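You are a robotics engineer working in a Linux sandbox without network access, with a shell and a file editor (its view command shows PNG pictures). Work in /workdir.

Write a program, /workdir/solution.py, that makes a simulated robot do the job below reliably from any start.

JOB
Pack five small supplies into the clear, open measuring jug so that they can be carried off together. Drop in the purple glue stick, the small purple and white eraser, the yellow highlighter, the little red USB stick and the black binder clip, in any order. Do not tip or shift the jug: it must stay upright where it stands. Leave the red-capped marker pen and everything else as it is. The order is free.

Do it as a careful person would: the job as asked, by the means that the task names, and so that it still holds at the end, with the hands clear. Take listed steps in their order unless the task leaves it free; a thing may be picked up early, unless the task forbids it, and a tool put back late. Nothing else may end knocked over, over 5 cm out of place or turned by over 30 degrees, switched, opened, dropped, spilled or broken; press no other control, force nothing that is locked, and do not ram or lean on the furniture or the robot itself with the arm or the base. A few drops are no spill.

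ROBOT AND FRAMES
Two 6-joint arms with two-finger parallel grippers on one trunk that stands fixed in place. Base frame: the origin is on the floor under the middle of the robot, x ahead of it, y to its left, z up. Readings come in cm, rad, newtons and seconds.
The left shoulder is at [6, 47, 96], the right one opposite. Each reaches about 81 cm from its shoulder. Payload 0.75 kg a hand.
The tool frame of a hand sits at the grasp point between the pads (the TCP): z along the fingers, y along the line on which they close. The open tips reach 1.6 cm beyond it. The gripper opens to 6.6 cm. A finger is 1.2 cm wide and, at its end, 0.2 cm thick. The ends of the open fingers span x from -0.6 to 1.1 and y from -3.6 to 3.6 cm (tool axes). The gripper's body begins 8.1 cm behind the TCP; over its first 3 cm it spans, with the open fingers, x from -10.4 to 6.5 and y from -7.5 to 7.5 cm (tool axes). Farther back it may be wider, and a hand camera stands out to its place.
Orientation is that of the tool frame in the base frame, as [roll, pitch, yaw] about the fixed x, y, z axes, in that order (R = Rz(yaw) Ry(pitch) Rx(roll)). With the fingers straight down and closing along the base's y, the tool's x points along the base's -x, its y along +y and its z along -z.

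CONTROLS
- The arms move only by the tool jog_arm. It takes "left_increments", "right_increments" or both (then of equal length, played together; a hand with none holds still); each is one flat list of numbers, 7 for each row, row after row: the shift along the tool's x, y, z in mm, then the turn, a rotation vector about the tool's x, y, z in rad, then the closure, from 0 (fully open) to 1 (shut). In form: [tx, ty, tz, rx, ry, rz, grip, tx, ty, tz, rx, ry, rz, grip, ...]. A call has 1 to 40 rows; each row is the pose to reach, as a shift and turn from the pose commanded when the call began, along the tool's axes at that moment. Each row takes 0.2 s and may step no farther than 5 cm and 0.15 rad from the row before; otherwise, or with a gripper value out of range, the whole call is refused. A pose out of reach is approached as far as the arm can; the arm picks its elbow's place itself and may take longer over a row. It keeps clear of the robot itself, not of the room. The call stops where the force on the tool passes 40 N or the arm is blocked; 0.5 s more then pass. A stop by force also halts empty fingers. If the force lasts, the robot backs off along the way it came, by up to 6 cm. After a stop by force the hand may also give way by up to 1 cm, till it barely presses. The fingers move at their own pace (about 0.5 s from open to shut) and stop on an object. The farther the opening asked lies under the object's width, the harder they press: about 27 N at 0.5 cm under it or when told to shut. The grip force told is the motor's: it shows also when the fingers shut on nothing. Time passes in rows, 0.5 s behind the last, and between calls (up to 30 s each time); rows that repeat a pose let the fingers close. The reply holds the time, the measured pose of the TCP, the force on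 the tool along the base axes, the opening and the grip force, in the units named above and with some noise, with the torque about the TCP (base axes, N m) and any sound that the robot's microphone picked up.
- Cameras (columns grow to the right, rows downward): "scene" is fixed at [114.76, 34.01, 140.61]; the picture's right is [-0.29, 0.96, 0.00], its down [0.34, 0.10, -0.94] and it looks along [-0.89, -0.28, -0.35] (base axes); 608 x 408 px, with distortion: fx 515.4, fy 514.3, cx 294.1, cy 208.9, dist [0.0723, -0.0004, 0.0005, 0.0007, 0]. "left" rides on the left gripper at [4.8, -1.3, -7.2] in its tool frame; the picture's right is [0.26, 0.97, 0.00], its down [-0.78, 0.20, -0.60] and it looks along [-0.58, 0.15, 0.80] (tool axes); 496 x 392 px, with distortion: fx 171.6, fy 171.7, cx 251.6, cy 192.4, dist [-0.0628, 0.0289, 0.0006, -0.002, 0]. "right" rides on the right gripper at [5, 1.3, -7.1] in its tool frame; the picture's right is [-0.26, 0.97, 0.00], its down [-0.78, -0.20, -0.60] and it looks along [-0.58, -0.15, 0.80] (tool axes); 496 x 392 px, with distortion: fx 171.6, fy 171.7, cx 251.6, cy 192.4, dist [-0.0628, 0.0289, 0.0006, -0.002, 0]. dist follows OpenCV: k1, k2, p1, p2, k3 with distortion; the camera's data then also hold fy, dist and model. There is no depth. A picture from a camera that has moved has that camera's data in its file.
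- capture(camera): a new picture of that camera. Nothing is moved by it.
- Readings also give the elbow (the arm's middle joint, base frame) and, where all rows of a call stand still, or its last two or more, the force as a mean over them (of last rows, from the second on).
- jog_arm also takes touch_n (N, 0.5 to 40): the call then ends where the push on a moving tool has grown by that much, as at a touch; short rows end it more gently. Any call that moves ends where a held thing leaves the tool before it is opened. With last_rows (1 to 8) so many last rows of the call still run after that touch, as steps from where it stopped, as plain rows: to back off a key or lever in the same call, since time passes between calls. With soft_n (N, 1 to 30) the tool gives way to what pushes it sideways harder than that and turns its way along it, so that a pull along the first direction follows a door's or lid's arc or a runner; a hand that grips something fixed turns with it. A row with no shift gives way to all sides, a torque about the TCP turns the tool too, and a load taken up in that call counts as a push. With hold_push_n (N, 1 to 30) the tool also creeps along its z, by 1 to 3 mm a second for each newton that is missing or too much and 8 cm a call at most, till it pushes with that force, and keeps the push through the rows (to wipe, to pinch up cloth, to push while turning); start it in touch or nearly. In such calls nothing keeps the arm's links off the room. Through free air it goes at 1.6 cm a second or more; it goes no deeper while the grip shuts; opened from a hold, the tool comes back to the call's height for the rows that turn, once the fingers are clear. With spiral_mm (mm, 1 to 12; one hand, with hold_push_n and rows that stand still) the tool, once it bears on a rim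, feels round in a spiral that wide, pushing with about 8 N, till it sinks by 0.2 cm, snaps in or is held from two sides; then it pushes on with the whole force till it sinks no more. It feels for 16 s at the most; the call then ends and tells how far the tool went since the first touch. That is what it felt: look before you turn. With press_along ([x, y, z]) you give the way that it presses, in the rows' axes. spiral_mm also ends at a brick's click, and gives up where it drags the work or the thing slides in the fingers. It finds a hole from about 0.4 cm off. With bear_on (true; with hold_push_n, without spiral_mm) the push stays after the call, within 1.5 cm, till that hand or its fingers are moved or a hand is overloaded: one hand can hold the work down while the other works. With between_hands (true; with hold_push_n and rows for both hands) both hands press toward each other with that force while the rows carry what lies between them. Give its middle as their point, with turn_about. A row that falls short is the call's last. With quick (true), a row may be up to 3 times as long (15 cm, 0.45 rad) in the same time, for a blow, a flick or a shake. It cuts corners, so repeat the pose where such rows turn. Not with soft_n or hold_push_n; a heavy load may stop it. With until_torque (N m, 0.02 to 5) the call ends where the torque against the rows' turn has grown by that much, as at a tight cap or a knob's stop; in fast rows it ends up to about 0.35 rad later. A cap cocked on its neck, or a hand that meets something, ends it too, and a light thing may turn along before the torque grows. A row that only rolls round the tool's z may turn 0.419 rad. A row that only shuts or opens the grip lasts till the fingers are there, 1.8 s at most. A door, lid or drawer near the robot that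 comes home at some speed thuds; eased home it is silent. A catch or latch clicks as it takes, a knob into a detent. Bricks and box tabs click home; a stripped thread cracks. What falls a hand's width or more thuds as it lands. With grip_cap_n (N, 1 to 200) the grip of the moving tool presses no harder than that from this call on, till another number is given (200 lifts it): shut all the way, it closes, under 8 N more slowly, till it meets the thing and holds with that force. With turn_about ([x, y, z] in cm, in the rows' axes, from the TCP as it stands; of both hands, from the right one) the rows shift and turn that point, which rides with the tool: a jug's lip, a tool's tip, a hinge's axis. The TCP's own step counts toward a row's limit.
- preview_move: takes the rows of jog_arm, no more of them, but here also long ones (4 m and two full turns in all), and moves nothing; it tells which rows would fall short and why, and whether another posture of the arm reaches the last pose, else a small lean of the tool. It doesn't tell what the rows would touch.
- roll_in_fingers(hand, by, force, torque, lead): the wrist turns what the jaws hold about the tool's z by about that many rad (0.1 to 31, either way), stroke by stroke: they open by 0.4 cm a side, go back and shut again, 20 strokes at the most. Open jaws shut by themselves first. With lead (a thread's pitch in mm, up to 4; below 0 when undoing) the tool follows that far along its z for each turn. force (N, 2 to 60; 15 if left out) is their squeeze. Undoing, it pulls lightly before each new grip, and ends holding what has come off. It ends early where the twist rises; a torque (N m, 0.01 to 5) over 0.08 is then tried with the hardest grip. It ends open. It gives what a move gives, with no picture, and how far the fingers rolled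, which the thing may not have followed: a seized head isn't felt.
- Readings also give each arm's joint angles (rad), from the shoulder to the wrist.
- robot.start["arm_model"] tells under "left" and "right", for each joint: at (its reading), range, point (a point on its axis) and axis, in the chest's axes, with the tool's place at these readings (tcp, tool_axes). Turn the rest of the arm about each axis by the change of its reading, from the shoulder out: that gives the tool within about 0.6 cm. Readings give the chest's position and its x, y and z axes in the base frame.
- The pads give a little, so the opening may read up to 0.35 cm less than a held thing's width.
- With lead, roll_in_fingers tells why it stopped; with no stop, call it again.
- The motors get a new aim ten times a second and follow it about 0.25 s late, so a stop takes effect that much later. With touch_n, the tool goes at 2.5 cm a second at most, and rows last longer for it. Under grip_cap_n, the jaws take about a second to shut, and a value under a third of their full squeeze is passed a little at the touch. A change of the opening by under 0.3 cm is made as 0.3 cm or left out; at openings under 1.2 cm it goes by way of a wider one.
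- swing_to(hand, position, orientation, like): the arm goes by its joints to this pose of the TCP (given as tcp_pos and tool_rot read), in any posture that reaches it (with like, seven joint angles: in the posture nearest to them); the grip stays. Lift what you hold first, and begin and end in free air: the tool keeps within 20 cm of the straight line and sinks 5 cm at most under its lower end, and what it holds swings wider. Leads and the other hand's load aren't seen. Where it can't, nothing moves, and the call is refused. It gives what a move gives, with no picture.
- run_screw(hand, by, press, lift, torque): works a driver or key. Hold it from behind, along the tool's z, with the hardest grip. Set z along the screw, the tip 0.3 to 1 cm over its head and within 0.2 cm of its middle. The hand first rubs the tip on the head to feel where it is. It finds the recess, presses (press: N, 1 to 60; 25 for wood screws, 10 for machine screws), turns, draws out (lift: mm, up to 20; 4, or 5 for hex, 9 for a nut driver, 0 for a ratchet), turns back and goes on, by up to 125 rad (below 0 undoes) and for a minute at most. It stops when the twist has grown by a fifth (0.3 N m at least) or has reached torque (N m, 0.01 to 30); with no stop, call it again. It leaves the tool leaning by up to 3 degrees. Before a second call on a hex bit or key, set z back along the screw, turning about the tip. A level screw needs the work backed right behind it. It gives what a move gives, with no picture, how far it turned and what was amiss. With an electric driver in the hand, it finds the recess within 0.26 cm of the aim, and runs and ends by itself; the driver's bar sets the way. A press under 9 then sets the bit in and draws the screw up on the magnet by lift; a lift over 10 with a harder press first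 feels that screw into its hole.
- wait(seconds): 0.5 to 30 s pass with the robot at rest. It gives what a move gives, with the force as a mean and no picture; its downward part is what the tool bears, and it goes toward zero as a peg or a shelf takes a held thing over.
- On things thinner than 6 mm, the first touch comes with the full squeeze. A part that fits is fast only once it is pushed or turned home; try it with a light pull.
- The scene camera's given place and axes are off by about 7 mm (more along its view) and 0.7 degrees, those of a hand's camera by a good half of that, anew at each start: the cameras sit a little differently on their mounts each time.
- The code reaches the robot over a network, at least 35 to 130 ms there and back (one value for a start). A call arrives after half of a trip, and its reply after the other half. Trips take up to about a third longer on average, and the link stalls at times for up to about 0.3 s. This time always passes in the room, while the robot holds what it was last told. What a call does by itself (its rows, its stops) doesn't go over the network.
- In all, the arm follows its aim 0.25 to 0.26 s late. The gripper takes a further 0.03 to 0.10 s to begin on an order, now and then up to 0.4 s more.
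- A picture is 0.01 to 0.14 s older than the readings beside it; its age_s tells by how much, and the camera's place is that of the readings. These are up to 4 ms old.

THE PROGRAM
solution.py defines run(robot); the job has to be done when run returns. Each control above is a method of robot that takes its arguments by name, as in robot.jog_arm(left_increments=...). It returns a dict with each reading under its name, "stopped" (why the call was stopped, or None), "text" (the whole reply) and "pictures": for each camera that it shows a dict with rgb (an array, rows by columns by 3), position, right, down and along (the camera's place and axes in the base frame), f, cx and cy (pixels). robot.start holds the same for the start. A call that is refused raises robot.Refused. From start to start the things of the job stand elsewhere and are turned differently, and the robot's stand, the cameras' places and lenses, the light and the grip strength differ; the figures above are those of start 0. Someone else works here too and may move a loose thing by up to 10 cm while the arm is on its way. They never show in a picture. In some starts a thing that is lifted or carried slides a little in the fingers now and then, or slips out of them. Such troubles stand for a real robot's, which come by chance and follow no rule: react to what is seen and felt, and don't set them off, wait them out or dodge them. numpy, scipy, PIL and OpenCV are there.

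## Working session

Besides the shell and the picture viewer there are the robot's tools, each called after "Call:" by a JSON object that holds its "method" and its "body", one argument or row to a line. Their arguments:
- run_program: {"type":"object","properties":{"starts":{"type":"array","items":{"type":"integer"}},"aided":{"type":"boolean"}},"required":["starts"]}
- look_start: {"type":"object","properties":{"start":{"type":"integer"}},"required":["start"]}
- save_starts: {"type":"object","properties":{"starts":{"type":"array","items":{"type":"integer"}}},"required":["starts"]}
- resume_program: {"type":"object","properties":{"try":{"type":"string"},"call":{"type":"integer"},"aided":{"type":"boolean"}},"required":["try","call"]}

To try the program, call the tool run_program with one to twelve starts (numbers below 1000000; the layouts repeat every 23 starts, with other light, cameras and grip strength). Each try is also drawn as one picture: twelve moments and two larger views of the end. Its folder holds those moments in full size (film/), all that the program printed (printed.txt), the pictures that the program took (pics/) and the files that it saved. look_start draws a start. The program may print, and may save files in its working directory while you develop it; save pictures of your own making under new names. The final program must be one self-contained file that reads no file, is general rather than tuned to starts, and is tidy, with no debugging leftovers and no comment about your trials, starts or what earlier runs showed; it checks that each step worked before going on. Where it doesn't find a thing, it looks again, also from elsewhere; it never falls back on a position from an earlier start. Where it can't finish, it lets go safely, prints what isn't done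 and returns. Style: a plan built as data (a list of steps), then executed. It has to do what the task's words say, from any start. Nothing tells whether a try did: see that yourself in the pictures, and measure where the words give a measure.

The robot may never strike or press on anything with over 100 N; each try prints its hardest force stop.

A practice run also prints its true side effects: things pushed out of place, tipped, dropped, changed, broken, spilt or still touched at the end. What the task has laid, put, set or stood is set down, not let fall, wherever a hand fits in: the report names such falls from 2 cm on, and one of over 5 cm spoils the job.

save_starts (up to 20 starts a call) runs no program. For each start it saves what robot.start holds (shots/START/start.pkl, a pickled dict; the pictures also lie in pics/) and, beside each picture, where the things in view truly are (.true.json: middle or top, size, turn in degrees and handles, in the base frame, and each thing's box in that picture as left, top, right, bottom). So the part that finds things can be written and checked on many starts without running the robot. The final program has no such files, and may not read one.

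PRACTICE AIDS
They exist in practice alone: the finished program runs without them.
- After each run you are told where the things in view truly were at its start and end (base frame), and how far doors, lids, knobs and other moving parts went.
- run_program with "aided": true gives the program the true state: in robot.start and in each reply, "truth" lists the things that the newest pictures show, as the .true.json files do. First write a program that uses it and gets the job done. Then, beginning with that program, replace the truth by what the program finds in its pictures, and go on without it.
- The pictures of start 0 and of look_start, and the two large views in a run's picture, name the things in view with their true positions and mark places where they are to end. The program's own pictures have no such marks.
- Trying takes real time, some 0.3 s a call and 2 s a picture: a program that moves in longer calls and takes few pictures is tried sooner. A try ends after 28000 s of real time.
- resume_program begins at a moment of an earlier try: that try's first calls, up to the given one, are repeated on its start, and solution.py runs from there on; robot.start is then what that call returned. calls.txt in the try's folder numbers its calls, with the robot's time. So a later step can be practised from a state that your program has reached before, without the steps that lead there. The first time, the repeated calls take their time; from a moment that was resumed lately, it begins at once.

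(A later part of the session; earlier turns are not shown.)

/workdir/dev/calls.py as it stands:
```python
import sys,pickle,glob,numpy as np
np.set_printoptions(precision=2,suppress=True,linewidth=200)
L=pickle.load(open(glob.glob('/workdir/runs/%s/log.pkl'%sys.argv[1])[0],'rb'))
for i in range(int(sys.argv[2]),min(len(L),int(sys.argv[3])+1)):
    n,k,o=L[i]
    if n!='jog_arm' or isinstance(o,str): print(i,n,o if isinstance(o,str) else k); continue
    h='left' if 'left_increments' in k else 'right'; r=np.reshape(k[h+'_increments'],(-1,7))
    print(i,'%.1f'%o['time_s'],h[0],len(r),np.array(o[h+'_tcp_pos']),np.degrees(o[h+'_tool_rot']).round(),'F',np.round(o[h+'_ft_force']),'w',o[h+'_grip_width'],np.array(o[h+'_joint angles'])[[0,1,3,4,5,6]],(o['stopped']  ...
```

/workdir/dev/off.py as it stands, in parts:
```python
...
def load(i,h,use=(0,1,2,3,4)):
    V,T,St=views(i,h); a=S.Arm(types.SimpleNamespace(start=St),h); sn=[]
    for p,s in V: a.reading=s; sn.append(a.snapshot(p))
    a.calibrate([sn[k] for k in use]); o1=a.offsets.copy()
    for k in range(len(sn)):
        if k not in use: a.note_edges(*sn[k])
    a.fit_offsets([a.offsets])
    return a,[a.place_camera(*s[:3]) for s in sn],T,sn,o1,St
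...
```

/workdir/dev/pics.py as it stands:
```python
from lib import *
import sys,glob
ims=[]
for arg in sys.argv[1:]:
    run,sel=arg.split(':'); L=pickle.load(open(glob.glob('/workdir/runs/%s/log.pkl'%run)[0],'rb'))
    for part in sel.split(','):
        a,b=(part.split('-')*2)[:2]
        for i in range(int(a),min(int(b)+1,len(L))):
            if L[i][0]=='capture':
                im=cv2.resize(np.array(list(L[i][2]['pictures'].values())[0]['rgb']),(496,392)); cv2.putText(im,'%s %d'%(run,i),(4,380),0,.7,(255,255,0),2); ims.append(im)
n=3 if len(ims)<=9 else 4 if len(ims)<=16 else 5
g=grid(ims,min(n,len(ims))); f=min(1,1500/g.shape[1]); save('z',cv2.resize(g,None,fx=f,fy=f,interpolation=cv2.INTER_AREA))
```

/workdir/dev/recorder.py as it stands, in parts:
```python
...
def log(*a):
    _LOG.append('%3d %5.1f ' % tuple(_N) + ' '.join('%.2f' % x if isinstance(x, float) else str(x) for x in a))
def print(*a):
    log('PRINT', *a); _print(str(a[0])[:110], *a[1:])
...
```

```bash
cd /workdir/dev && grep -h -E "bench" ../runs/010_start5/log.txt; awk '$1>=100 && $1<=185' ../runs/010_start5/log.txt | grep -v -E "jug|fused" | cut -c1-150; echo; grep -B14 -A3 "did not get" ../runs/010_start8/log.txt | cut -c1-150; grep -E "bench|bin[78]|^ *[0-9]+ +[0-9.]+ binder" ../runs/010_start11/log.txt | cut -c1-200; grep -h PEEK ../runs/010*/log.txt | cut -c11-
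```

```text
 29  40.8 bench [29.7  62.51] handles [156. 162. 168.] ['highlighter', 'USB stick', 'glue stick', 'eraser', 'binder clip', 'marker pen']
100 145.4       truth eraser [ 42.    2.6 103.8 129.    1. ]
101 146.4       truth eraser [ 41.9   2.6 102.6 129.    1. ]
102 147.8       truth eraser [ 41.9   3.   99.2 129.    5. ]
102 147.8   drop [ 41.35   3.53 100.36] [-11.64  -9.46 -50.88] [-0.    0.07  0.36] 2.07 mid [ 0.    0.07 14.24]
103 148.9       truth eraser [ 41.    0.5  89.5 146.   38. ]
103 148.9       truth highlighter [41.7  3.2 90.1 68.  48. ]
107 152.6     saw USB5(38.9,-12.9)0.21
107 152.6 PRINT hover: no hand can get at the USB stick
107 152.6 PRINT hover: no hand can get at the USB stick
107 152.6 PRINT hover: no hand can get at the USB stick
107 152.6 PRINT hover: no hand can get at the USB stick
107 152.6 binder clip right [ 53.03 -23.71  87.12] [  5.74 -30.19  -1.15] 6.00
112 161.9     saw bin7(53.6,-24.0)0.68
112 161.9   aim [ 53.64 -23.96] [ 0.15 -0.39] 2.98
115 164.9     saw bin7(53.6,-24.0)0.04 mar6(64.1,-1.9)0.04
115 164.9 PRINT close_in: the binder clip is not where it was
120 173.4     saw bin7(53.6,-24.0)0.62 USB5(38.6,-13.1)0.07
120 173.4 binder clip right [ 52.81 -24.31  87.27] [ 12.91 -20.53 178.55] 6.00
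124 181.3     saw bin7(53.6,-23.6)0.48 USB5(63.4,-2.9)0.23 mar6(38.8,-13.0)0.11
124 181.3   aim [ 53.56 -23.58] [-0.07  0.39] -2.73
126 183.6     saw bin7(53.7,-23.9)0.46 USB5(38.6,-12.9)0.28
126 183.6   aim [ 53.68 -23.9 ] [ 0.12 -0.33] -2.83
128 188.2   touch 0.07 [-7.1, -2.5, -1.9] True
129 189.7       truth binder clip [ 53.7 -21.2  85.8  78.    0. ]
129 189.7   grip [0.01 0.01 0.15] [ 0.04 -0.21  0.31] 0.00 -0.80
129 189.7 PRINT grip: the fingers did not get the binder clip
131 192.8 binder clip right [ 53.22 -23.99  87.12] [  2.31 -30.64  -7.61] 6.00
135 201.7     saw bin7(54.9,-22.0)0.34
135 201.7   aim [ 54.93 -21.95] [1.25 1.95] -5.58
135 201.7 PRINT hover: the binder clip lies otherwise than it did
135 201.7 binder clip right [ 54.34 -22.31  87.34] [ 13.05 -30.12   0.7 ] 5.12
138 204.6     saw bin7(55.4,-21.9)0.20
138 204.6   aim [ 55.43 -21.95] [0.51 0.  ] -11.14
138 204.6 PRINT hover: the hand has no room at the binder clip
166 235.9     saw bin7(55.2,-21.8)0.48 USB5(38.6,-13.1)0.44 mar6(48.4,32.1)0.57
166 235.9 USB stick right [ 38.57 -13.1   86.6 ] [ 0.   -0.   -8.34] 4.70
170 243.8     saw USB5(38.5,-13.3)0.68 bin7(55.0,-21.8)0.59
170 243.8   aim [ 38.54 -13.27] [-0.07 -0.16] -0.17
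172 245.9     saw USB5(38.7,-13.3)0.77 bin7(29.4,-31.6)0.03
172 245.9   aim [ 38.68 -13.32] [ 0.14 -0.05] -0.67
174 250.4   touch 0.15 [-0.2, -0.2, -0.5] True
175 251.8       truth usb stick [ 38.  -13.   85.5 170.    2. ]
175 251.8   grip [-0.16 -0.18  0.18] [-0.84  0.63  0.22] 1.68 1.10
176 253.3       truth usb stick [ 37.9 -13.1  91.  170.    3. ]
177 257.5       truth usb stick [  38.5   -1.6  107.3 -127.    26. ]
179 259.2       truth usb stick [  42.1    3.2  105.  -126.    36. ]
180 260.4       truth usb stick [  42.3    3.2  103.6 -127.    35. ]
181 262.0       truth usb stick [  42.3    2.8   98.7 -127.    29. ]
181 262.0   drop [ 42.37   2.12 100.28] [ 24.11 -17.86  53.47] [ 0.01 -0.09 -0.06] 1.68 mid [ 0.3   0.3  13.81]
182 263.3       truth usb stick [ 44.2   0.9  89.8 171.   47. ]

 97 145.4       truth eraser [  39.6    5.    86.  -160.   179. ]
 98 147.2       truth eraser [  39.6    5.    86.  -160.   180. ]
101 149.6 jug [39.71  4.4 ] 0.44 [39.71  4.4 ] 0.44
101 149.6   fused [39.71  2.8 ]
101 149.6   in jug eraser 560
101 149.6     saw 
101 149.6 USB stick right [ 41.94 -13.2   86.6 ] [ 0.   -0.   -1.32] 4.70
105 158.7     saw USB5(42.1,-13.4)0.71 bin7(41.1,-33.0)0.42
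105 158.7   aim [ 42.09 -13.41] [ 0.1 -0.2] -0.09
107 160.9     saw USB5(42.2,-13.3)0.81 bin7(41.1,-33.3)0.03
107 160.9   aim [ 42.2  -13.35] [0.11 0.06] 0.08
108 162.7       truth usb stick [ 41.2  -5.1  85.4 155.    0. ]
109 165.5   touch 0.18 [-3.5, -2.7, -1.5] True
110 166.9   grip [-0.27 -0.25  0.28] [-0.71  1.    0.02] 0.00 -1.40
110 166.9 PRINT grip: the fingers did not get the USB stick
112 171.7 USB stick right [ 41.65 -13.33  86.6 ] [  0.    -0.   178.67] 4.70
116 181.0     saw USB5(41.7,-5.6)0.54
116 181.0   aim [41.72 -5.56] [-0.48  7.79] -25.21
 29  40.4     saw USB5(40.3,-15.3)0.78 hig4(56.9,-17.1)0.62 era2(46.8,7.4)0.53 glu0(59.1,20.1)0.65 mar6(53.7,22.2)0.78 bin7(48.7,-33.6)0.62
 29  40.4 bench [34.89 52.99] handles [174. 180. 186.] ['USB stick', 'highlighter', 'eraser', 'glue stick', 'marker pen', 'binder clip']
 54  82.5     saw mar6(53.7,22.2)0.78 era2(46.7,7.5)0.44 glu0(59.2,20.0)0.11 bin7(46.5,6.2)0.06
 58  91.4     saw glu0(59.0,20.1)0.66 mar6(53.6,22.3)0.27 bin7(55.9,-0.8)0.14
 60  93.6     saw glu0(59.0,20.1)0.68 mar6(53.6,22.2)0.07 bin7(55.6,-0.7)0.07 USB5(69.0,-15.2)0.04
105 167.9     saw USB5(40.1,-15.2)0.11 bin8(66.8,-1.8)0.08
107 170.2     saw USB5(40.1,-15.2)0.60 bin7(64.1,-1.5)0.04
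149 225.2     saw mar6(53.6,22.2)0.61 bin7(48.7,-33.6)0.49 USB5(69.2,-13.9)0.08
149 225.2 binder clip right [ 48.58 -33.35  86.6 ] [  0.    -0.   126.68] 6.00
154 236.3     saw bin7(48.7,-33.7)0.73
156 238.6     saw bin7(48.7,-33.6)0.51
197 290.3     saw mar6(53.6,22.2)0.70 bin7(51.8,-0.1)0.06 USB5(42.7,24.1)0.04
PEEK [('USB stick', np.float64(0.13)), ('marker pen', np.float64(0.56))]
PEEK [('USB stick', np.float64(0.12)), ('marker pen', np.float64(0.57))]
PEEK [('USB stick', np.float64(0.13)), ('marker pen', np.float64(0.59))]
PEEK [('USB stick', np.float64(0.11)), ('marker pen', np.float64(0.57))]
PEEK [('USB stick', np.float64(0.13)), ('marker pen', np.float64(0.54))]
PEEK [('USB stick', np.float64(0.11)), ('marker pen', np.float64(0.58))]
PEEK [('USB stick', np.float64(0.13)), ('marker pen', np.float64(0.58))]
PEEK [('USB stick', np.float64(0.14)), ('marker pen', np.float64(0.53))]
PEEK [('USB stick', np.float64(0.12)), ('marker pen', np.float64(0.52))]
PEEK [('USB stick', np.float64(0.15)), ('marker pen', np.float64(0.55))]
PEEK [('USB stick', np.float64(0.11)), ('marker pen', np.float64(0.51))]
PEEK [('USB stick', np.float64(0.13)), ('marker pen', np.float64(0.55))]
PEEK [('USB stick', np.float64(0.12)), ('marker pen', np.float64(0.54))]
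PEEK [('USB stick', np.float64(0.15)), ('marker pen', np.float64(0.51))]
PEEK [('USB stick', np.float64(0.11)), ('marker pen', np.float64(0.5))]
PEEK [('USB stick', np.float64(0.12)), ('marker pen', np.float64(0.57))]
```

```bash
cd /workdir/dev && python pics.py 010_start5:108-139 010_start8:116-125; python - <<'E'
import pickle,numpy as np
L=pickle.load(open('/workdir/runs/010_start5/log.pkl','rb')); T={}
for n,k,o in L:
    for t in o.get('truth',[]): T[t['name'],str(np.round(np.array(t.get('centre',[0]))/2)) if 'pen' in t['name'] else 0]=t
for t in T.values():
    if 'centre' in t and t['centre'][0]<110 and abs(t['centre'][1])<90 and t['centre'][2]>84: print(t['name'],np.round(np.array(t['centre'])-[30,63,85],1),t['size'],t.get('yaw'))
E
```

```text
glue stick [ 13.5 -60.5   4.1] [2.5, 2.4, 9.7] -157.0
measuring jug [ 11.  -59.9   7.2] [17.3, 12.0, 14.5] 164.0
eraser [ 11.  -62.5   4.5] [6.2, 2.2, 1.2] 146.0
highlighter [ 11.7 -59.8   5.1] [12.2, 1.7, 1.7] 68.0
usb stick [ 14.2 -62.1   4.8] [5.8, 1.8, 0.9] 171.0
binder clip [ 23.7 -84.2   0.8] [3.2, 5.3, 1.7] 78.0
marker pen [ 14.  -31.    0.9] [13.5, 2.0, 1.8] 0.0
index card [ 33.  -28.    0.1] [12.7, 7.6, 0.2] -86.0
ink pad [ 36.  -10.    0.8] [11.0, 14.4, 1.6] -90.0Traceback (most recent call last):
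  File "<stdin>", line 6, in <module>
KeyError: 'size'
```

View /workdir/pics/z.png

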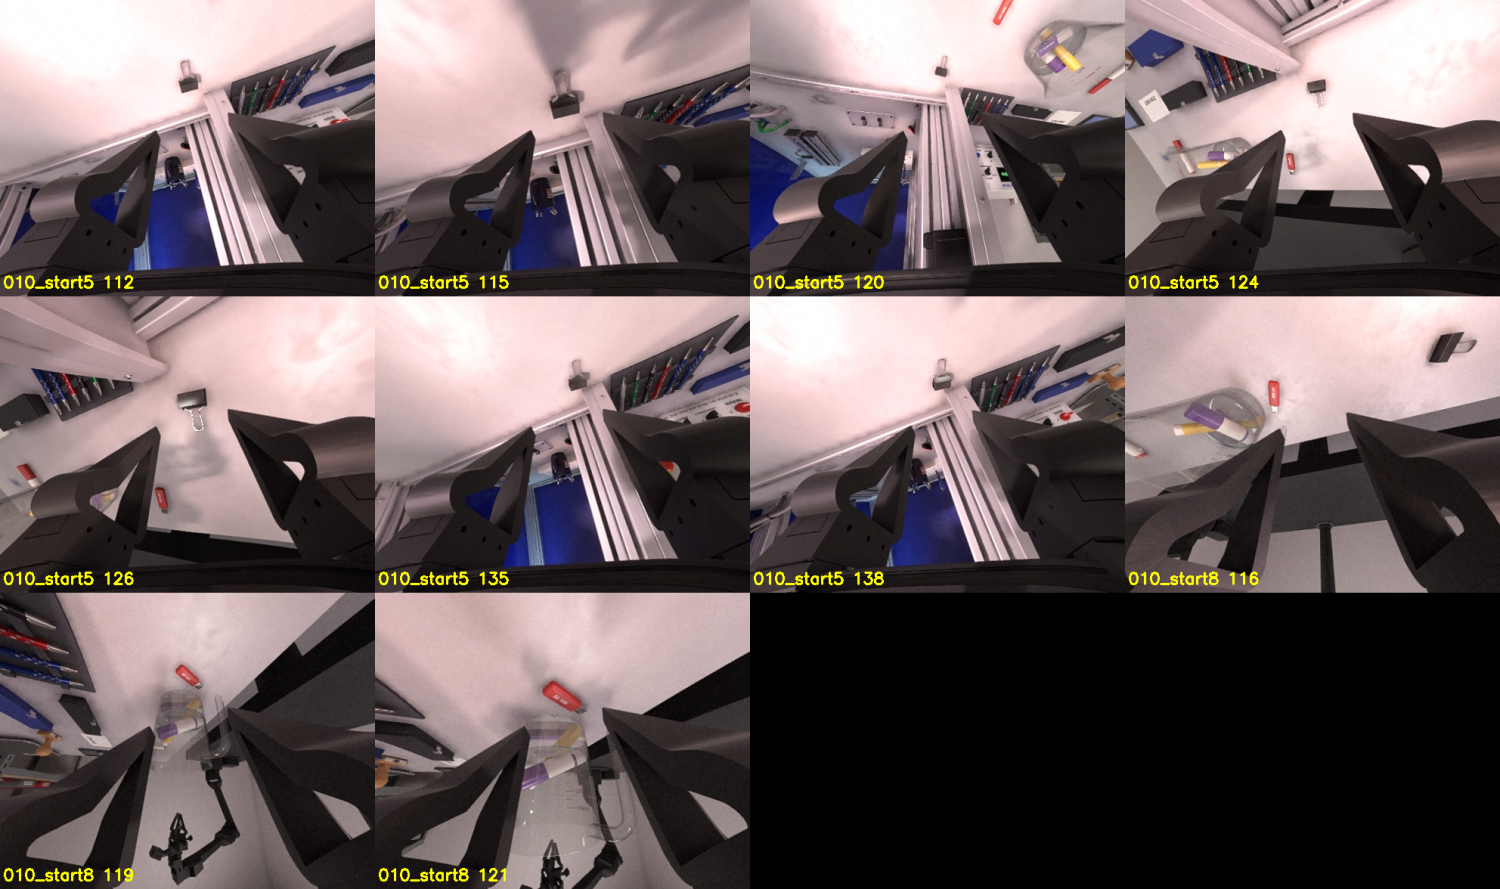

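View /workdir/runs/010_start5/film.png

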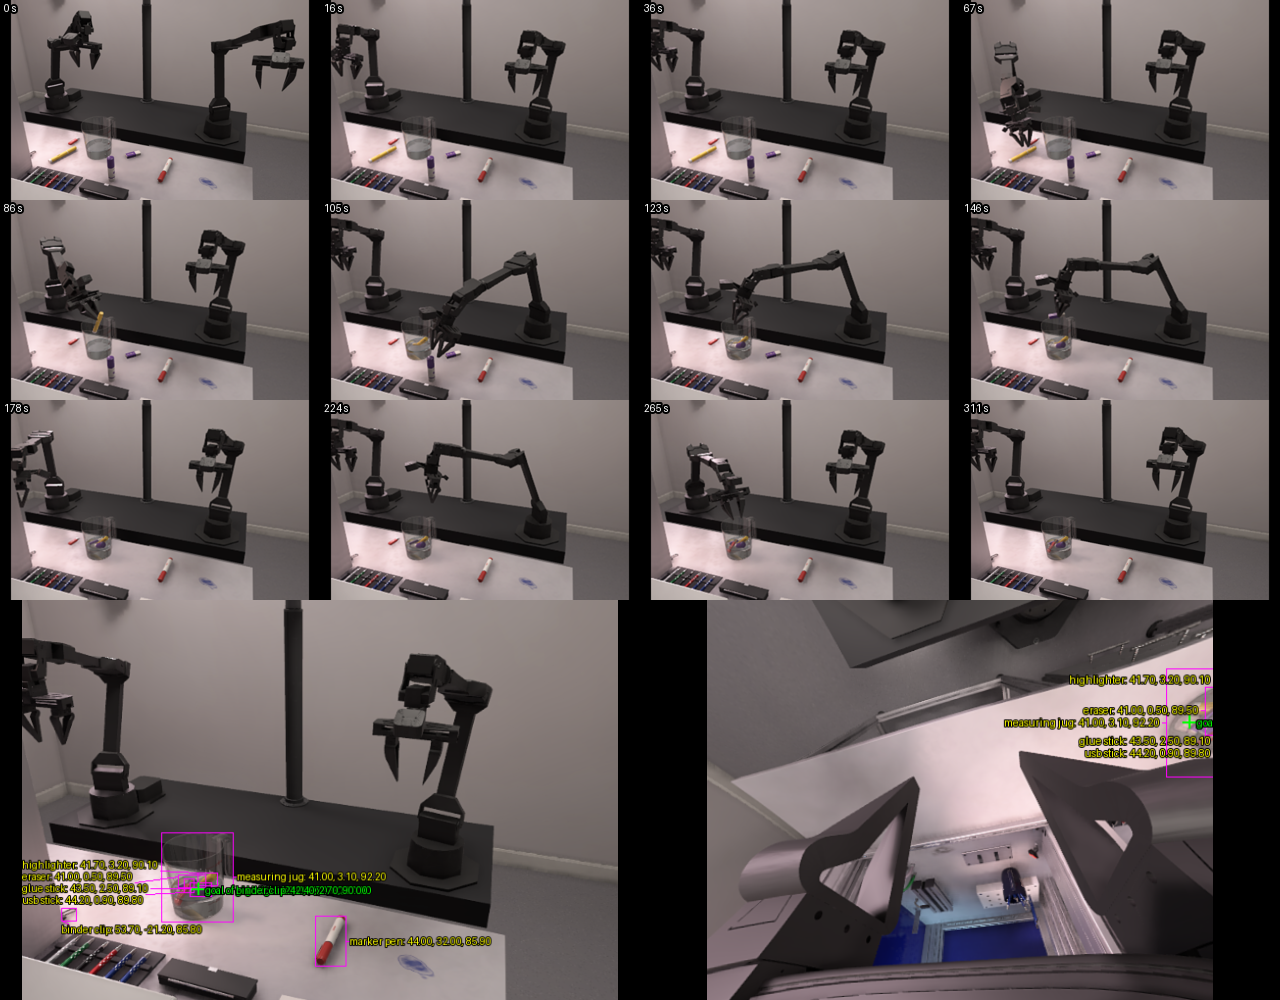

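```bash
cd /workdir/dev && python replay.py '010*' && cat > moves.py <<'E'
import sys,pickle,glob,numpy as np
np.set_printoptions(precision=1,suppress=True,linewidth=200)
N=('glue stick','eraser','highlighter','usb stick','binder clip','marker pen','measuring jug')
for f in sorted(sum((glob.glob('/workdir/runs/%s/log.pkl'%a) for a in sys.argv[1:]),[])):
    L=pickle.load(open(f,'rb')); T={}
    for i,(n,k,o) in enumerate(L):
        if isinstance(o,str): continue
        for t in o.get('truth',[]):
            m=t['name']
            if m not in N: continue
            if m in T and 'measuring jug' in T:
                J=T['measuring jug']; a=np.radians(J['yaw']); j=np.array(J['centre'][:2])-1.4*np.array([np.cos(a),np.sin(a)])
                p,q=np.array(T[m]['centre']),np.array(t['centre'])
                low=lambda t:t.get('foot_top_z',[t['centre'][2]-t['size'][2]/2])[0]<85.15
                if low(t) and low(T[m]) and np.linalg.norm(p-q)>1 and (np.linalg.norm(q[:2]-j)>5 or 'jug' in m): print(f.split('/')[3],i,m,p,q,'d %.1f'%np.linalg.norm(p-q),'dyaw',t['yaw']-T[m]['yaw'],'to jug %.1f'%np.linalg.norm(q[:2]-j))
            T[m]=t
E
python moves.py '00[6-9]*' '010*'; grep -h -E "  touch" ../runs/010*/log.txt | awk '{print $4,$7,$8}' | tr -d ']' | tr '\n' ';'; echo; grep -h "in jug" ../runs/010*/log.txt | cut -c20- | sort | tr '\n' ';'; python slide.py '010*'
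```

```text
008_start0 107 usb stick [ 33.3 -14.5  85.4] [ 34.2 -20.5  85.4] d 6.1 dyaw 1.0 to jug 21.5
008_start0 108 usb stick [ 34.2 -20.5  85.4] [ 34.5 -22.4  85.4] d 1.9 dyaw 0.0 to jug 23.3
009_start10 814 usb stick [ 51.1 -22.5  85.4] [ 45.6 -24.3  85.4] d 5.8 dyaw 0.0 to jug 18.1
009_start11 52 highlighter [ 57.  -17.4  85.8] [ 55.4 -17.3  85.8] d 1.6 dyaw -32.0 to jug 14.0
009_start5 99 eraser [38.9 16.5 85.6] [37.9 15.5 85.6] d 1.4 dyaw -8.0 to jug 13.5
009_start7 33 highlighter [ 52.4 -37.4  85.8] [ 57.5 -41.4  85.9] d 6.5 dyaw 3.0 to jug 37.9
010_start2 35 highlighter [ 50.6 -22.3  85.8] [ 53.5 -26.8  85.9] d 5.4 dyaw -6.0 to jug 33.2
010_start2 36 highlighter [ 53.5 -26.8  85.9] [ 54.8 -28.   85.8] d 1.8 dyaw 0.0 to jug 34.8
010_start5 129 binder clip [ 52.3 -23.4  85.8] [ 53.7 -21.2  85.8] d 2.6 dyaw -7.0 to jug 26.5
010_start8 108 usb stick [ 41.3 -13.   85.4] [41.2 -5.1 85.4] d 7.9 dyaw -24.0 to jug 8.0
-0.02 -1.3 True;-0.38 3.3 True;-0.00 -0.6 True;-0.05 4.1 True;1.24 0.1 True;0.49 4.3 False;0.11 -1.4 True;0.09 -2.9 True;0.05 -0.6 True;0.06 -2.0 True;0.16 -1.9 True;-0.02 0.0 True;-0.02 0.4 True;0.26 -0.8 True;-0.02 -2.0 True;0.04 0.1 True;0.01 -1.5 True;0.03 -2.3 True;-0.07 2.1 True;0.19 1.0 True;0.10 -1.8 True;1.20 -0.3 True;1.21 1.4 True;0.18 -2.5 True;0.19 -1.0 True;0.07 -1.9 True;0.15 -0.5 True;0.01 -3.1 True;-0.20 -1.0 True;-0.04 1.8 True;-0.00 -3.1 True;0.14 -0.6 True;-0.02 -1.8 True;0.18 -1.5 True;0.28 -1.2 True;0.05 -2.3 True;
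USB stick 114;USB stick 118;USB stick 156;USB stick 276;USB stick 286;USB stick 377;USB stick 812;USB stick 88;binder clip 2020;binder clip 4350;binder clip 4920;binder clip 4974;binder clip 5209;binder clip 5299;binder clip 5322;eraser 1124;eraser 116;eraser 474;eraser 552;eraser 560;eraser 565;eraser 567;eraser 594;glue stick 111;glue stick 161;glue stick 493;glue stick 506;glue stick 562;glue stick 582;glue stick 588;glue stick 794;highlighter 1281;highlighter 1299;highlighter 1347;highlighter 1358;highlighter 1411;highlighter 1420;highlighter 1624;highlighter 1626;010_start10 highlighter [38, 51] first [2.7 0.3 1.3 0. ] d [ 0.1 -0.5 -0.1  0. ] [-0.4 -0.   0.1  0. ] [-0.5 -0.3  0.   0. ] [-0.3  0.1  0.1  0. ] [-0.2 -0.2 -0.1  0. ]
010_start10 glue stick [67, 74] first [1.7 0.1 2.2 0. ] d [ 0.  -0.4 -0.6  0. ] [-0.   0.4 -0.5  0. ]
010_start10 eraser [89, 96] first [0.3 0.1 0.6 0. ] d [-0.  -0.2 -0.3  0. ] [-0.   0.3 -0.1  0. ]
010_start10 usb stick [111, 118] first [-1.4 -0.9  2.2  0. ] d [-0.3  0.9  0.   0. ] [0.3 1.4 0.2 0. ]
010_start10 binder clip [131, 139] first [1.7 0.  0.8 0. ] d [-0.2  0.1 -0.5  0. ] [ 0.1  0.1 -0.5  0. ]
010_start11 highlighter [41, 49] first [ 0.3 -0.   1.8  0. ] d
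010_start11 eraser [86, 95] first [2.  0.2 1.5 0. ] d [-0.4 -0.3 -0.1  0. ] [-0.2 -0.8 -0.2  0. ]
010_start2 highlighter [47, 56] first [2.2 0.2 1.7 0. ] d [ 0.2 -0.5 -0.1  0. ]
010_start2 glue stick [73, 80] first [ 1.4 -0.6  2.3  0. ] d [-0.1  0.7  0.3  0. ] [-0.2  0.2  0.2  0. ]
010_start2 eraser [93, 99] first [-1.6 -0.7  1.8  0. ] d
010_start2 binder clip [136, 143] first [ 1.5 -0.2  0.8  0. ] d [ 0.4 -0.1  0.2  0. ]
010_start3 highlighter [38, 47] first [ 0.8 -0.7  2.6  0. ] d [-0.3  0.2  0.   0. ] [ 0.  -0.2 -0.2  0. ] [ 1.3  0.7 -0.4  0. ] [ 1.2  0.1 -0.1  0. ] [1.2 0.4 0.1 0. ]
010_start3 glue stick [61, 69] first [2.2 0.4 2.5 0. ] d [ 0.  -0.5 -0.4  0. ] [ 0.1  0.1 -0.1  0. ]
010_start3 eraser [83, 91] first [ 1.  -0.1  1.2  0. ] d [0.  0.8 0.1 0. ]
010_start3 usb stick [107, 115] first [ 1.2 -0.2  1.8  0. ] d [ 0.4 -0.8  0.2  0. ] [ 1.7 -0.2  0.2  0. ] [ 1.4 -0.6  0.2  0. ]
010_start3 binder clip [128, 134] first [ 2.1 -0.5  0.7  0. ] d [0.7 0.  0.4 0. ] [ 0.5 -0.3  0.4  0. ] [ 0.7 -0.4  0.8  0. ]
010_start4 highlighter [38, 45] first [ 2.2 -0.6  2.2  0. ] d [ 0.1  0.1 -0.3  0. ] [ 0.3  0.5 -0.2  0. ]
010_start4 glue stick [60, 67] first [ 1.6 -1.   1.9  0. ] d [-0.7 -0.1  0.2  0. ] [-0.4 -0.2 -0.1  0. ]
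010_start4 eraser [82, 90] first [2.5 0.2 1.1 0. ] d [ 0.1 -1.1 -0.1  0. ] [-1.3 -1.5 -0.1  0. ]
010_start4 usb stick [105, 111] first [-0.2  0.2  1.7  0. ] d
010_start5 highlighter [50, 58] first [ 2.1 -0.2  2.2  0. ] d [0.3 0.2 0.  0. ] [ 0.   0.3 -0.1  0. ] [1.  1.1 0.4 0. ] [1.3 1.6 0.2 0. ]
010_start5 glue stick [72, 82] first [ 1.8 -0.1  2.3  0. ] d [-0.1  0.4  0.   0. ]
010_start5 usb stick [175, 181] first [0.4 0.2 1.6 0. ] d [-0.1  0.4  0.2  0. ]
010_start7 highlighter [37, 44] first [2.4 0.3 2.8 0. ] d [-0.1 -0.6 -0.3  0. ]
010_start7 glue stick [58, 66] first [2.1 0.2 2.3 0. ] d [-0.1 -0.4 -0.2  0. ]
010_start7 eraser [80, 89] first [ 2.5 -0.   0.7  0. ] d [-0.2 -0.2 -0.1  0. ]
010_start7 usb stick [105, 113] first [ 0.4 -0.2  1.1  0. ] d [ 0.4 -0.2  0.   0. ]
010_start7 binder clip [126, 136] first [1.7 0.3 0.7 0. ] d [ 0.1 -0.7 -0.   0. ] [ 0.7 -0.5 -0.   0. ]
010_start8 highlighter [40, 50] first [ 1.5 -0.3  1.3  0. ] d [0.1 0.8 0.5 0. ]
010_start8 glue stick [64, 74] first [ 1.8 -0.4  2.4  0. ] d [ 0.1  0.5 -0.1  0. ]
010_start8 usb stick [124, 131] first [0.2 0.1 2.2 0. ] d [-0.1  0.5 -0.2  0. ]
010_start8 binder clip [145, 151] first [ 1.6 -0.2  0.8  0. ] d [-0.   0.5  0.3  0. ]
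```

```bash
cd /workdir/dev && grep -B9 -A3 -E "touch 1\.2[04]" ../runs/010*/log.txt | cut -c13-180; python calls.py 010_start5 30 40;  grep -h -E "^ *[0-9]+ +[0-9.]+ (highl|glue|eras|USB|binder)" ../runs/010*/log.txt | cut -c11- | sort | awk '{$1=$1};1'
```

```text
start11/log.txt- 29  40.4 jug [52.99 -4.  ] 0.55 [52.99 -4.  ] 0.55
start11/log.txt- 29  40.4   fused [52.89 -4.  ]
start11/log.txt- 29  40.4     saw USB5(40.3,-15.3)0.78 hig4(56.9,-17.1)0.62 era2(46.8,7.4)0.53 glu0(59.1,20.1)0.65 mar6(53.7,22.2)0.78 bin7(48.7,-33.6)0.62
start11/log.txt- 29  40.4 bench [34.89 52.99] handles [174. 180. 186.] ['USB stick', 'highlighter', 'eraser', 'glue stick', 'marker pen', 'binder clip']
start11/log.txt- 29  40.4 highlighter right [ 56.83 -17.99  87.16] [ 12.31 -11.93 -80.18] 4.82
start11/log.txt- 33  49.2     saw USB5(40.0,-15.5)0.84 hig4(56.9,-16.9)0.32
start11/log.txt- 33  49.2   aim [ 56.92 -16.94] [-0.01  0.13] 2.93
start11/log.txt- 35  51.3     saw hig4(57.0,-17.0)0.43 USB5(39.9,-15.5)0.09
start11/log.txt- 35  51.3   aim [ 56.98 -17.04] [ 0.07 -0.1 ] -0.23
start11/log.txt: 37  54.5   touch 1.24 [11.7, 6.2, 0.1] True
start11/log.txt- 39  57.5   touch 0.49 [-3.4, -2.5, 4.3] False
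start11/log.txt- 41  59.6       truth highlighter [ 57.3 -17.3  85.9 101.    8. ]
start11/log.txt- 41  59.6   grip [ 0.07 -0.    0.41] [ 0.63 -0.86  0.02] 1.44 2.20

start5/log.txt- 29  40.8 jug [42.3  1.9] 0.60 [42.3  1.9] 0.60
start5/log.txt- 29  40.8   fused [42.1  1.8]
start5/log.txt- 29  40.8     saw hig4(48.1,-10.6)0.61 USB5(38.5,-13.1)0.70 glu0(55.2,15.0)0.62 era2(39.8,15.4)0.75 bin7(53.7,-23.7)0.66 mar6(48.6,31.9)0.83
start5/log.txt- 29  40.8 bench [29.7  62.51] handles [156. 162. 168.] ['highlighter', 'USB stick', 'glue stick', 'eraser', 'binder clip', 'marker pen']
start5/log.txt- 29  40.8 highlighter right [ 49.99 -11.58  87.1 ] [ 10.39 -13.64 163.37] 4.40
start5/log.txt- 32  48.3     saw hig4(48.1,-10.7)0.61 glu0(54.8,14.6)0.59 bin7(53.5,-23.6)0.14
start5/log.txt- 32  48.3   aim [ 48.06 -10.66] [-0.03 -0.05] -0.38
start5/log.txt- 34  50.4     saw hig4(48.1,-10.7)0.64 glu0(54.8,14.3)0.30
start5/log.txt- 34  50.4   aim [ 48.14 -10.73] [ 0.08 -0.07] -0.14
start5/log.txt: 36  53.6   touch 1.20 [10.0, 6.9, -0.3] True
start5/log.txt- 37  55.0   touch 1.21 [6.3, 4.6, 1.4] True
start5/log.txt- 38  55.8 PRINT grip: the fingers met something above the table
start5/log.txt- 40  58.5 highlighter right [ 46.   -10.66  87.31] [ 20.88  -6.94 161.61] 4.40
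30 47.2 r 20 [ 46.55 -14.43 102.7 ] [-163.   -4.  -21.] F [-7. -3. -1.] w 6.6 [ 0.63  0.37  1.21  0.12  1.28 -2.18] 
31 48.3 r 3 [ 46.59 -14.47 102.55] [-163.   -4.  -20.] F [-9. -7. -3.] w 4.39 [ 0.63  0.37  1.21  0.11  1.28 -2.18] 
32 capture {'camera': 'right'}
33 50.4 r 7 [ 48.97 -12.67  92.51] [-164.   -4.  -23.] F [-2. -4.  4.] w 4.39 [ 0.64  0.53  1.28  0.1   1.05 -2.15] 
34 capture {'camera': 'right'}
35 51.9 r 4 [ 49.57 -12.4   89.81] [-164.   -4.  -23.] F [1. 1. 5.] w 4.39 [ 0.64  0.58  1.29  0.1   0.99 -2.15] 
36 53.6 r 12 [ 49.68 -12.34  88.39] [-164.   -4.  -23.] F [10.  7. -0.] w 4.39 [ 0.64  0.61  1.3   0.1   0.97 -2.15] stopped in row 6 (right hand): the force on the tool changed
37 55.0 r 8 [ 49.81 -12.26  88.39] [-164.   -4.  -23.] F [6. 5. 1.] w 4.39 [ 0.64  0.61  1.29  0.1   0.96 -2.14] stopped in row 5 (right hand): the force on the tool changed
38 55.8 r 1 [ 49.8  -12.28  88.38] [-164.   -4.  -23.] F [ 3.  1. -1.] w 4.39 [ 0.64  0.61  1.29  0.09  0.96 -2.14] 
39 57.0 r 3 [ 49.79 -12.28  88.38] [-164.   -4.  -23.] F [ 2.  1. -1.] w 4.39 [ 0.64  0.61  1.29  0.09  0.96 -2.14] 
40 58.5 r 5 [ 48.33 -13.33  92.86] [-165.   -3.  -23.] F [12. 10. -4.] w 4.39 [ 0.64  0.51  1.3   0.09  1.07 -2.14] 
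USB stick right [ 38.01 -15.96 86.76] [ 13.94 -14.34 44.21] 4.70
USB stick right [ 38.57 -13.1 86.6 ] [ 0. -0. -8.34] 4.70
USB stick right [ 39.3 -14.2 86.6] [ 0. -0. 119.23] 4.70
USB stick right [ 39.38 -17.35 86.6 ] [ 0. -0. 27.24] 4.70
USB stick right [ 40.5 -19.83 86.62] [ 9.93 1.18 -83.2 ] 4.70
USB stick right [ 41.65 -13.33 86.6 ] [ 0. -0. 178.67] 4.70
USB stick right [ 41.94 -13.2 86.6 ] [ 0. -0. -1.32] 4.70
USB stick right [ 46.46 -24.13 86.6 ] [ 0. -0. -54.77] 5.12
USB stick right [ 50.52 -24.5 86.71] [ 33.53 -21.82 56.95] 5.12
USB stick right [41.7 -6.07 87.09] [ 27.93 12.82 126.58] 5.57
binder clip right [ 34.75 -38.52 86.6 ] [ 0. -0. 101.05] 6.00
binder clip right [ 35.28 -24.19 86.6 ] [ 0. -0. -16.14] 6.00
binder clip right [ 36.99 -26.84 86.6 ] [ 0. -0. -119.81] 6.00
binder clip right [ 39.78 -23.67 86.6 ] [ 0. -0. 75.99] 6.00
binder clip right [ 41.19 -32.76 86.6 ] [ 0. -0. 73.63] 6.00
binder clip right [ 42.98 -29.5 86.6 ] [ 0. -0. 28.4] 6.00
binder clip right [ 48.58 -33.35 86.6 ] [ 0. -0. 126.68] 6.00
binder clip right [ 52.81 -24.31 87.27] [ 12.91 -20.53 178.55] 6.00
binder clip right [ 53.03 -23.71 87.12] [ 5.74 -30.19 -1.15] 6.00
binder clip right [ 53.22 -23.99 87.12] [ 2.31 -30.64 -7.61] 6.00
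binder clip right [ 54.34 -22.31 87.34] [ 13.05 -30.12 0.7 ] 5.12
eraser left [33.34 20.63 86.6 ] [ 0. -0. 81.01] 5.00
eraser left [34.45 8.97 86.6 ] [ 0. -0. -18.16] 5.00
eraser left [34.47 6.24 86.6 ] [ 0. -0. 58.43] 5.00
eraser left [34.6 19.87 86.76] [-15.04 -13.19 -48.74] 5.00
eraser left [38.05 17.31 86.76] [-14.66 -13.61 -47.12] 5.00
eraser left [44.09 7.85 86.89] [ -6.98 0.52 -184.28] 5.00
eraser left [44.69 14.27 86.62] [-9.91 -1.32 97.59] 5.00
eraser left [54.82 15.66 87. ] [ -11.48 -4.08 -105.08] 5.00
glue stick left [44.52 18.43 92.85] [-14.98 -25.99 -29.95] 5.20
glue stick left [53.83 13.68 92.85] [-20.74 -21.67 -43.74] 5.20
glue stick left [53.93 16.77 92.85] [-18.33 -23.75 -37.66] 5.20
glue stick left [54.13 25.52 92.85] [-10.2 -28.21 -19.88] 5.20
glue stick left [54.64 4.15 92.91] [-22.7 -32.94 -34.57] 5.20
glue stick left [55.53 14.35 92.85] [-19.26 -23. -39.94] 5.20
glue stick left [56.15 9.07 92.85] [-18.18 -23.86 -37.3 ] 5.20
glue stick left [59.39 20. 92.85] [-10.25 -28.19 -19.98] 5.20
highlighter right [ 41.93 -23.02 86.59] [-11.46 -16.39 145.04] 4.40
highlighter right [ 46. -10.66 87.31] [ 20.88 -6.94 161.61] 4.40
highlighter right [ 48.48 -35.17 86.59] [ 15.48 -12.67 -129.3 ] 4.40
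highlighter right [ 48.84 -29.85 86.59] [ 19.92 1.8 -84.82] 4.40
highlighter right [ 48.87 -24.01 86.59] [ 16.19 -11.74 -125.96] 4.40
highlighter right [ 49.99 -11.58 87.1 ] [ 10.39 -13.64 163.37] 4.40
highlighter right [ 51.05 -35.19 87. ] [-17.38 -27.85 125.29] 4.40
highlighter right [ 51.7 -28.69 86.59] [ 13.93 -14.35 -135.86] 4.40
highlighter right [ 56.83 -17.99 87.16] [ 12.31 -11.93 -80.18] 4.82
highlighter right [ 57.83 -16.56 87.06] [ 20.75 -20.82 -89.27] 3.10
```

```bash
cd /workdir/dev && cat > lag.py <<'E'
import sys,pickle,glob,numpy as np
from scipy.spatial.transform import Rotation as R
np.set_printoptions(precision=2,suppress=True,linewidth=200)
L=pickle.load(open(glob.glob('/workdir/runs/%s/log.pkl'%sys.argv[1])[0],'rb'))
C={h:[np.array(L[0][2][h+'_tcp_pos']),R.from_euler('xyz',L[0][2][h+'_tool_rot'])] for h in('left','right')}
for i,(n,k,o) in enumerate(L[:int(sys.argv[3])+1]):
    if n!='jog_arm' or isinstance(o,str): continue
    h='left' if 'left_increments' in k else 'right'; r=np.reshape(k[h+'_increments'],(-1,7)); c=C[h]
    d=c[1].apply(r[-1,:3]/10); c[0]=c[0]+d; c[1]=c[1]*R.from_rotvec(r[-1,3:6]); p=np.array(o[h+'_tcp_pos'])
    if i>=int(sys.argv[2]): print(i,len(r),'cmd',d,'at',p,'lag',c[0]-p,'F',np.round(o[h+'_ft_force']),(o['stopped'] or '')[:400 if len(sys.argv)>4 else 18])
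    if o['stopped']: C[h]=[p,R.from_euler('xyz',o[h+'_tool_rot'])]
E
python lag.py 010_start11 30 43; python lag.py 010_start5 30 40 v;  python lag.py 010_start5 45 51; python lag.py 010_start4 76 83
```

```text
30 20 cmd [  5.39 -10.63  -3.72] at [ 52.29 -19.39 103.52] lag [ 0.22 -0.05 -0.37] F [-2. -1.  3.] 
31 3 cmd [ 1.25 -2.   -1.09] at [ 53.58 -21.45 102.26] lag [ 0.18  0.01 -0.2 ] F [-16.  -7.  -6.] 
32 3 cmd [0. 0. 0.] at [ 53.6  -21.47 102.12] lag [ 0.16  0.03 -0.06] F [-20. -10.  -8.] 
34 7 cmd [ 2.26  2.33 -9.71] at [ 56.13 -19.2   92.85] lag [-0.11  0.09 -0.51] F [-2.  0.  5.] 
36 5 cmd [ 0.3   0.63 -3.22] at [ 56.34 -18.64  89.42] lag [-0.02  0.16 -0.3 ] F [-8. -3.  2.] 
37 11 cmd [ 0.62  0.66 -3.07] at [ 56.37 -18.54  88.39] lag [ 0.57  0.72 -2.33] F [12.  6.  0.] stopped in row 4 (
38 1 cmd [-0.    0.    0.01] at [ 56.36 -18.55  88.35] lag [0.01 0.01 0.05] F [15.  8.  2.] 
39 8 cmd [ 0.59  0.57 -2.  ] at [ 56.98 -18.01  87.64] lag [-0.02  0.04 -1.24] F [-3. -2.  4.] 
40 1 cmd [0.   0.   0.31] at [ 56.98 -18.01  87.63] lag [-0.02  0.05 -0.93] F [-3. -2.  2.] 
41 3 cmd [0. 0. 0.] at [ 57.02 -17.98  87.56] lag [-0.06  0.02 -0.86] F [-3. -4.  2.] 
42 13 cmd [-3.71 -4.2  18.16] at [ 53.14 -22.13 103.48] lag [ 0.11 -0.03  1.38] F [ -3.  -0. -10.] 
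43 2 cmd [-0.16 -0.25  2.13] at [ 52.96 -22.34 105.82] lag [ 0.12 -0.07  1.17] F [13.  5.  1.] 
30 20 cmd [  8.94 -10.15  -4.66] at [ 46.55 -14.43 102.7 ] lag [ 0.14  0.09 -0.59] F [-7. -3. -1.] 
31 3 cmd [0. 0. 0.] at [ 46.59 -14.47 102.55] lag [ 0.1   0.13 -0.44] F [-9. -7. -3.] 
33 7 cmd [  2.23   1.6  -10.12] at [ 48.97 -12.67  92.51] lag [-0.05 -0.08 -0.52] F [-2. -4.  4.] 
35 4 cmd [ 0.66  0.29 -2.84] at [ 49.57 -12.4   89.81] lag [ 0.01 -0.06 -0.66] F [1. 1. 5.] 
36 12 cmd [ 0.7   0.44 -3.44] at [ 49.68 -12.34  88.39] lag [ 0.59  0.33 -2.68] F [10.  7. -0.] stopped in row 6 (right hand): the force on the tool changed by as much as was asked; the commanded pose now lies on the row's line, as far along as the tool got
37 8 cmd [ 0.58  0.43 -2.02] at [ 49.81 -12.26  88.39] lag [ 0.45  0.35 -2.02] F [6. 5. 1.] stopped in row 5 (right hand): the force on the tool changed by as much as was asked; the commanded pose now lies on the row's line, as far along as the tool got
38 1 cmd [-0.   0.   0.1] at [ 49.8  -12.28  88.38] lag [0.01 0.02 0.11] F [ 3.  1. -1.] 
39 3 cmd [0. 0. 0.] at [ 49.79 -12.28  88.38] lag [0.02 0.02 0.11] F [ 2.  1. -1.] 
40 5 cmd [-1.46 -1.    5.75] at [ 48.33 -13.33  92.86] lag [0.02 0.07 1.38] F [12. 10. -4.] 
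45 2 cmd [-0.13  0.29 -1.83] at [ 45.69 -12.4   92.86] lag [-0.03  0.17 -0.94] F [-3. -2.  4.] 
47 4 cmd [ 0.48  0.83 -2.65] at [ 45.95 -11.77  89.85] lag [ 0.19  0.37 -0.58] F [-12. -10.   2.] 
48 1 cmd [0.25 0.23 0.37] at [ 46.28 -11.5   90.21] lag [ 0.11  0.32 -0.56] F [-11. -10.   1.] 
49 12 cmd [ 0.25  0.88 -3.23] at [ 46.46 -10.74  87.98] lag [ 0.18  0.44 -1.56] F [-9. -7. -2.] stopped in row 12 
50 3 cmd [0. 0. 0.] at [ 46.53 -10.71  88.14] lag [-0.07 -0.03 -0.16] F [-11.  -8.  -0.] 
51 10 cmd [-1.86 -4.96 13.1 ] at [ 44.63 -15.54  99.61] lag [-0.03 -0.16  1.47] F [ 1.  1. -8.] 
77 8 cmd [  0.17  -1.65 -11.02] at [44.64 15.68 92.1 ] lag [-0.51 -0.3   0.04] F [ 3. -2.  6.] 
79 4 cmd [-0.33 -0.79 -3.06] at [44.22 14.83 89.  ] lag [-0.42 -0.24  0.08] F [ 3. -2.  5.] 
80 12 cmd [ 0.14 -0.39 -3.32] at [44.42 14.51 86.4 ] lag [-0.48 -0.31 -0.64] F [ 1. -1.  2.] stopped in row 12 
81 1 cmd [-0.    0.    0.15] at [44.41 14.52 86.4 ] lag [ 0.01 -0.01  0.15] F [ 7. -6.  2.] 
82 3 cmd [0. 0. 0.] at [44.39 14.52 86.41] lag [ 0.03 -0.01  0.14] F [1. 0. 0.] 
83 5 cmd [ 0.02 -0.    6.  ] at [44.12 14.67 90.9 ] lag [ 0.31 -0.16  1.64] F [-0.  1. -9.] 
```

```bash
cd /workdir/dev && cat > drops.py <<'E'
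import sys,pickle,glob,re,numpy as np
np.set_printoptions(precision=1,suppress=True,linewidth=200)
N=('glue stick','eraser','highlighter','usb stick','binder clip'); A=[]
num=lambda s:np.array(s.split(),float)
for f in sorted(sum((glob.glob('/workdir/runs/%s/log.pkl'%a) for a in sys.argv[1:]),[])):
    L=pickle.load(open(f,'rb')); J=[t for n,k,o in L if not isinstance(o,str) for t in o.get('truth',[]) if t['name']=='measuring jug']
    if not J: continue
    J=J[0]; a=np.radians(J['yaw']); j=np.r_[np.array(J['centre'][:2])-1.4*np.array([np.cos(a),np.sin(a)]),85]
    for l in open(f[:-3]+'txt'):
        if 'fused' in l: est=num(re.findall(r'\[(.*?)\]',l)[0])
        if '  drop [' in l:
            i=int(l.split()[0]); v=[num(x) for x in re.findall(r'\[(.*?)\]',l)]
            ts=[t for t in L[i][2]['truth'] if t['name'] in N and np.linalg.norm(t['centre']-v[0])<5.5]
            if ts:
                t=min(ts,key=lambda t:np.linalg.norm(t['centre']-v[0])); e=t['centre']-j-v[-1]; A.append(np.r_[e,est-j[:2]])
                if np.linalg.norm(e[:2])>1.0: print(f.split('/')[3],i,t['name'],'err',e,'jug err',est-j[:2],'lean %.0f'%np.hypot(*v[1][:2]))
A=np.array(A); print(len(A),'rms',np.round(np.sqrt((A**2).mean(0)),2).tolist(),'mean',np.round(A.mean(0),2).tolist())
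E
python drops.py '010*'
```

```text
010_start11 49 highlighter err [ 0.6  1.5 -0. ] jug err [0.7 1.4] lean 60
010_start2 99 eraser err [ 1.1 -1.4 -0.1] jug err [0.1 0.7] lean 15
010_start5 58 highlighter err [-0.7 -0.9 -0.2] jug err [-0.2 -0.9] lean 60
39 rms [0.37, 0.48, 0.26, 0.42, 0.56] mean [-0.17, -0.16, 0.0, -0.15, 0.0]
```

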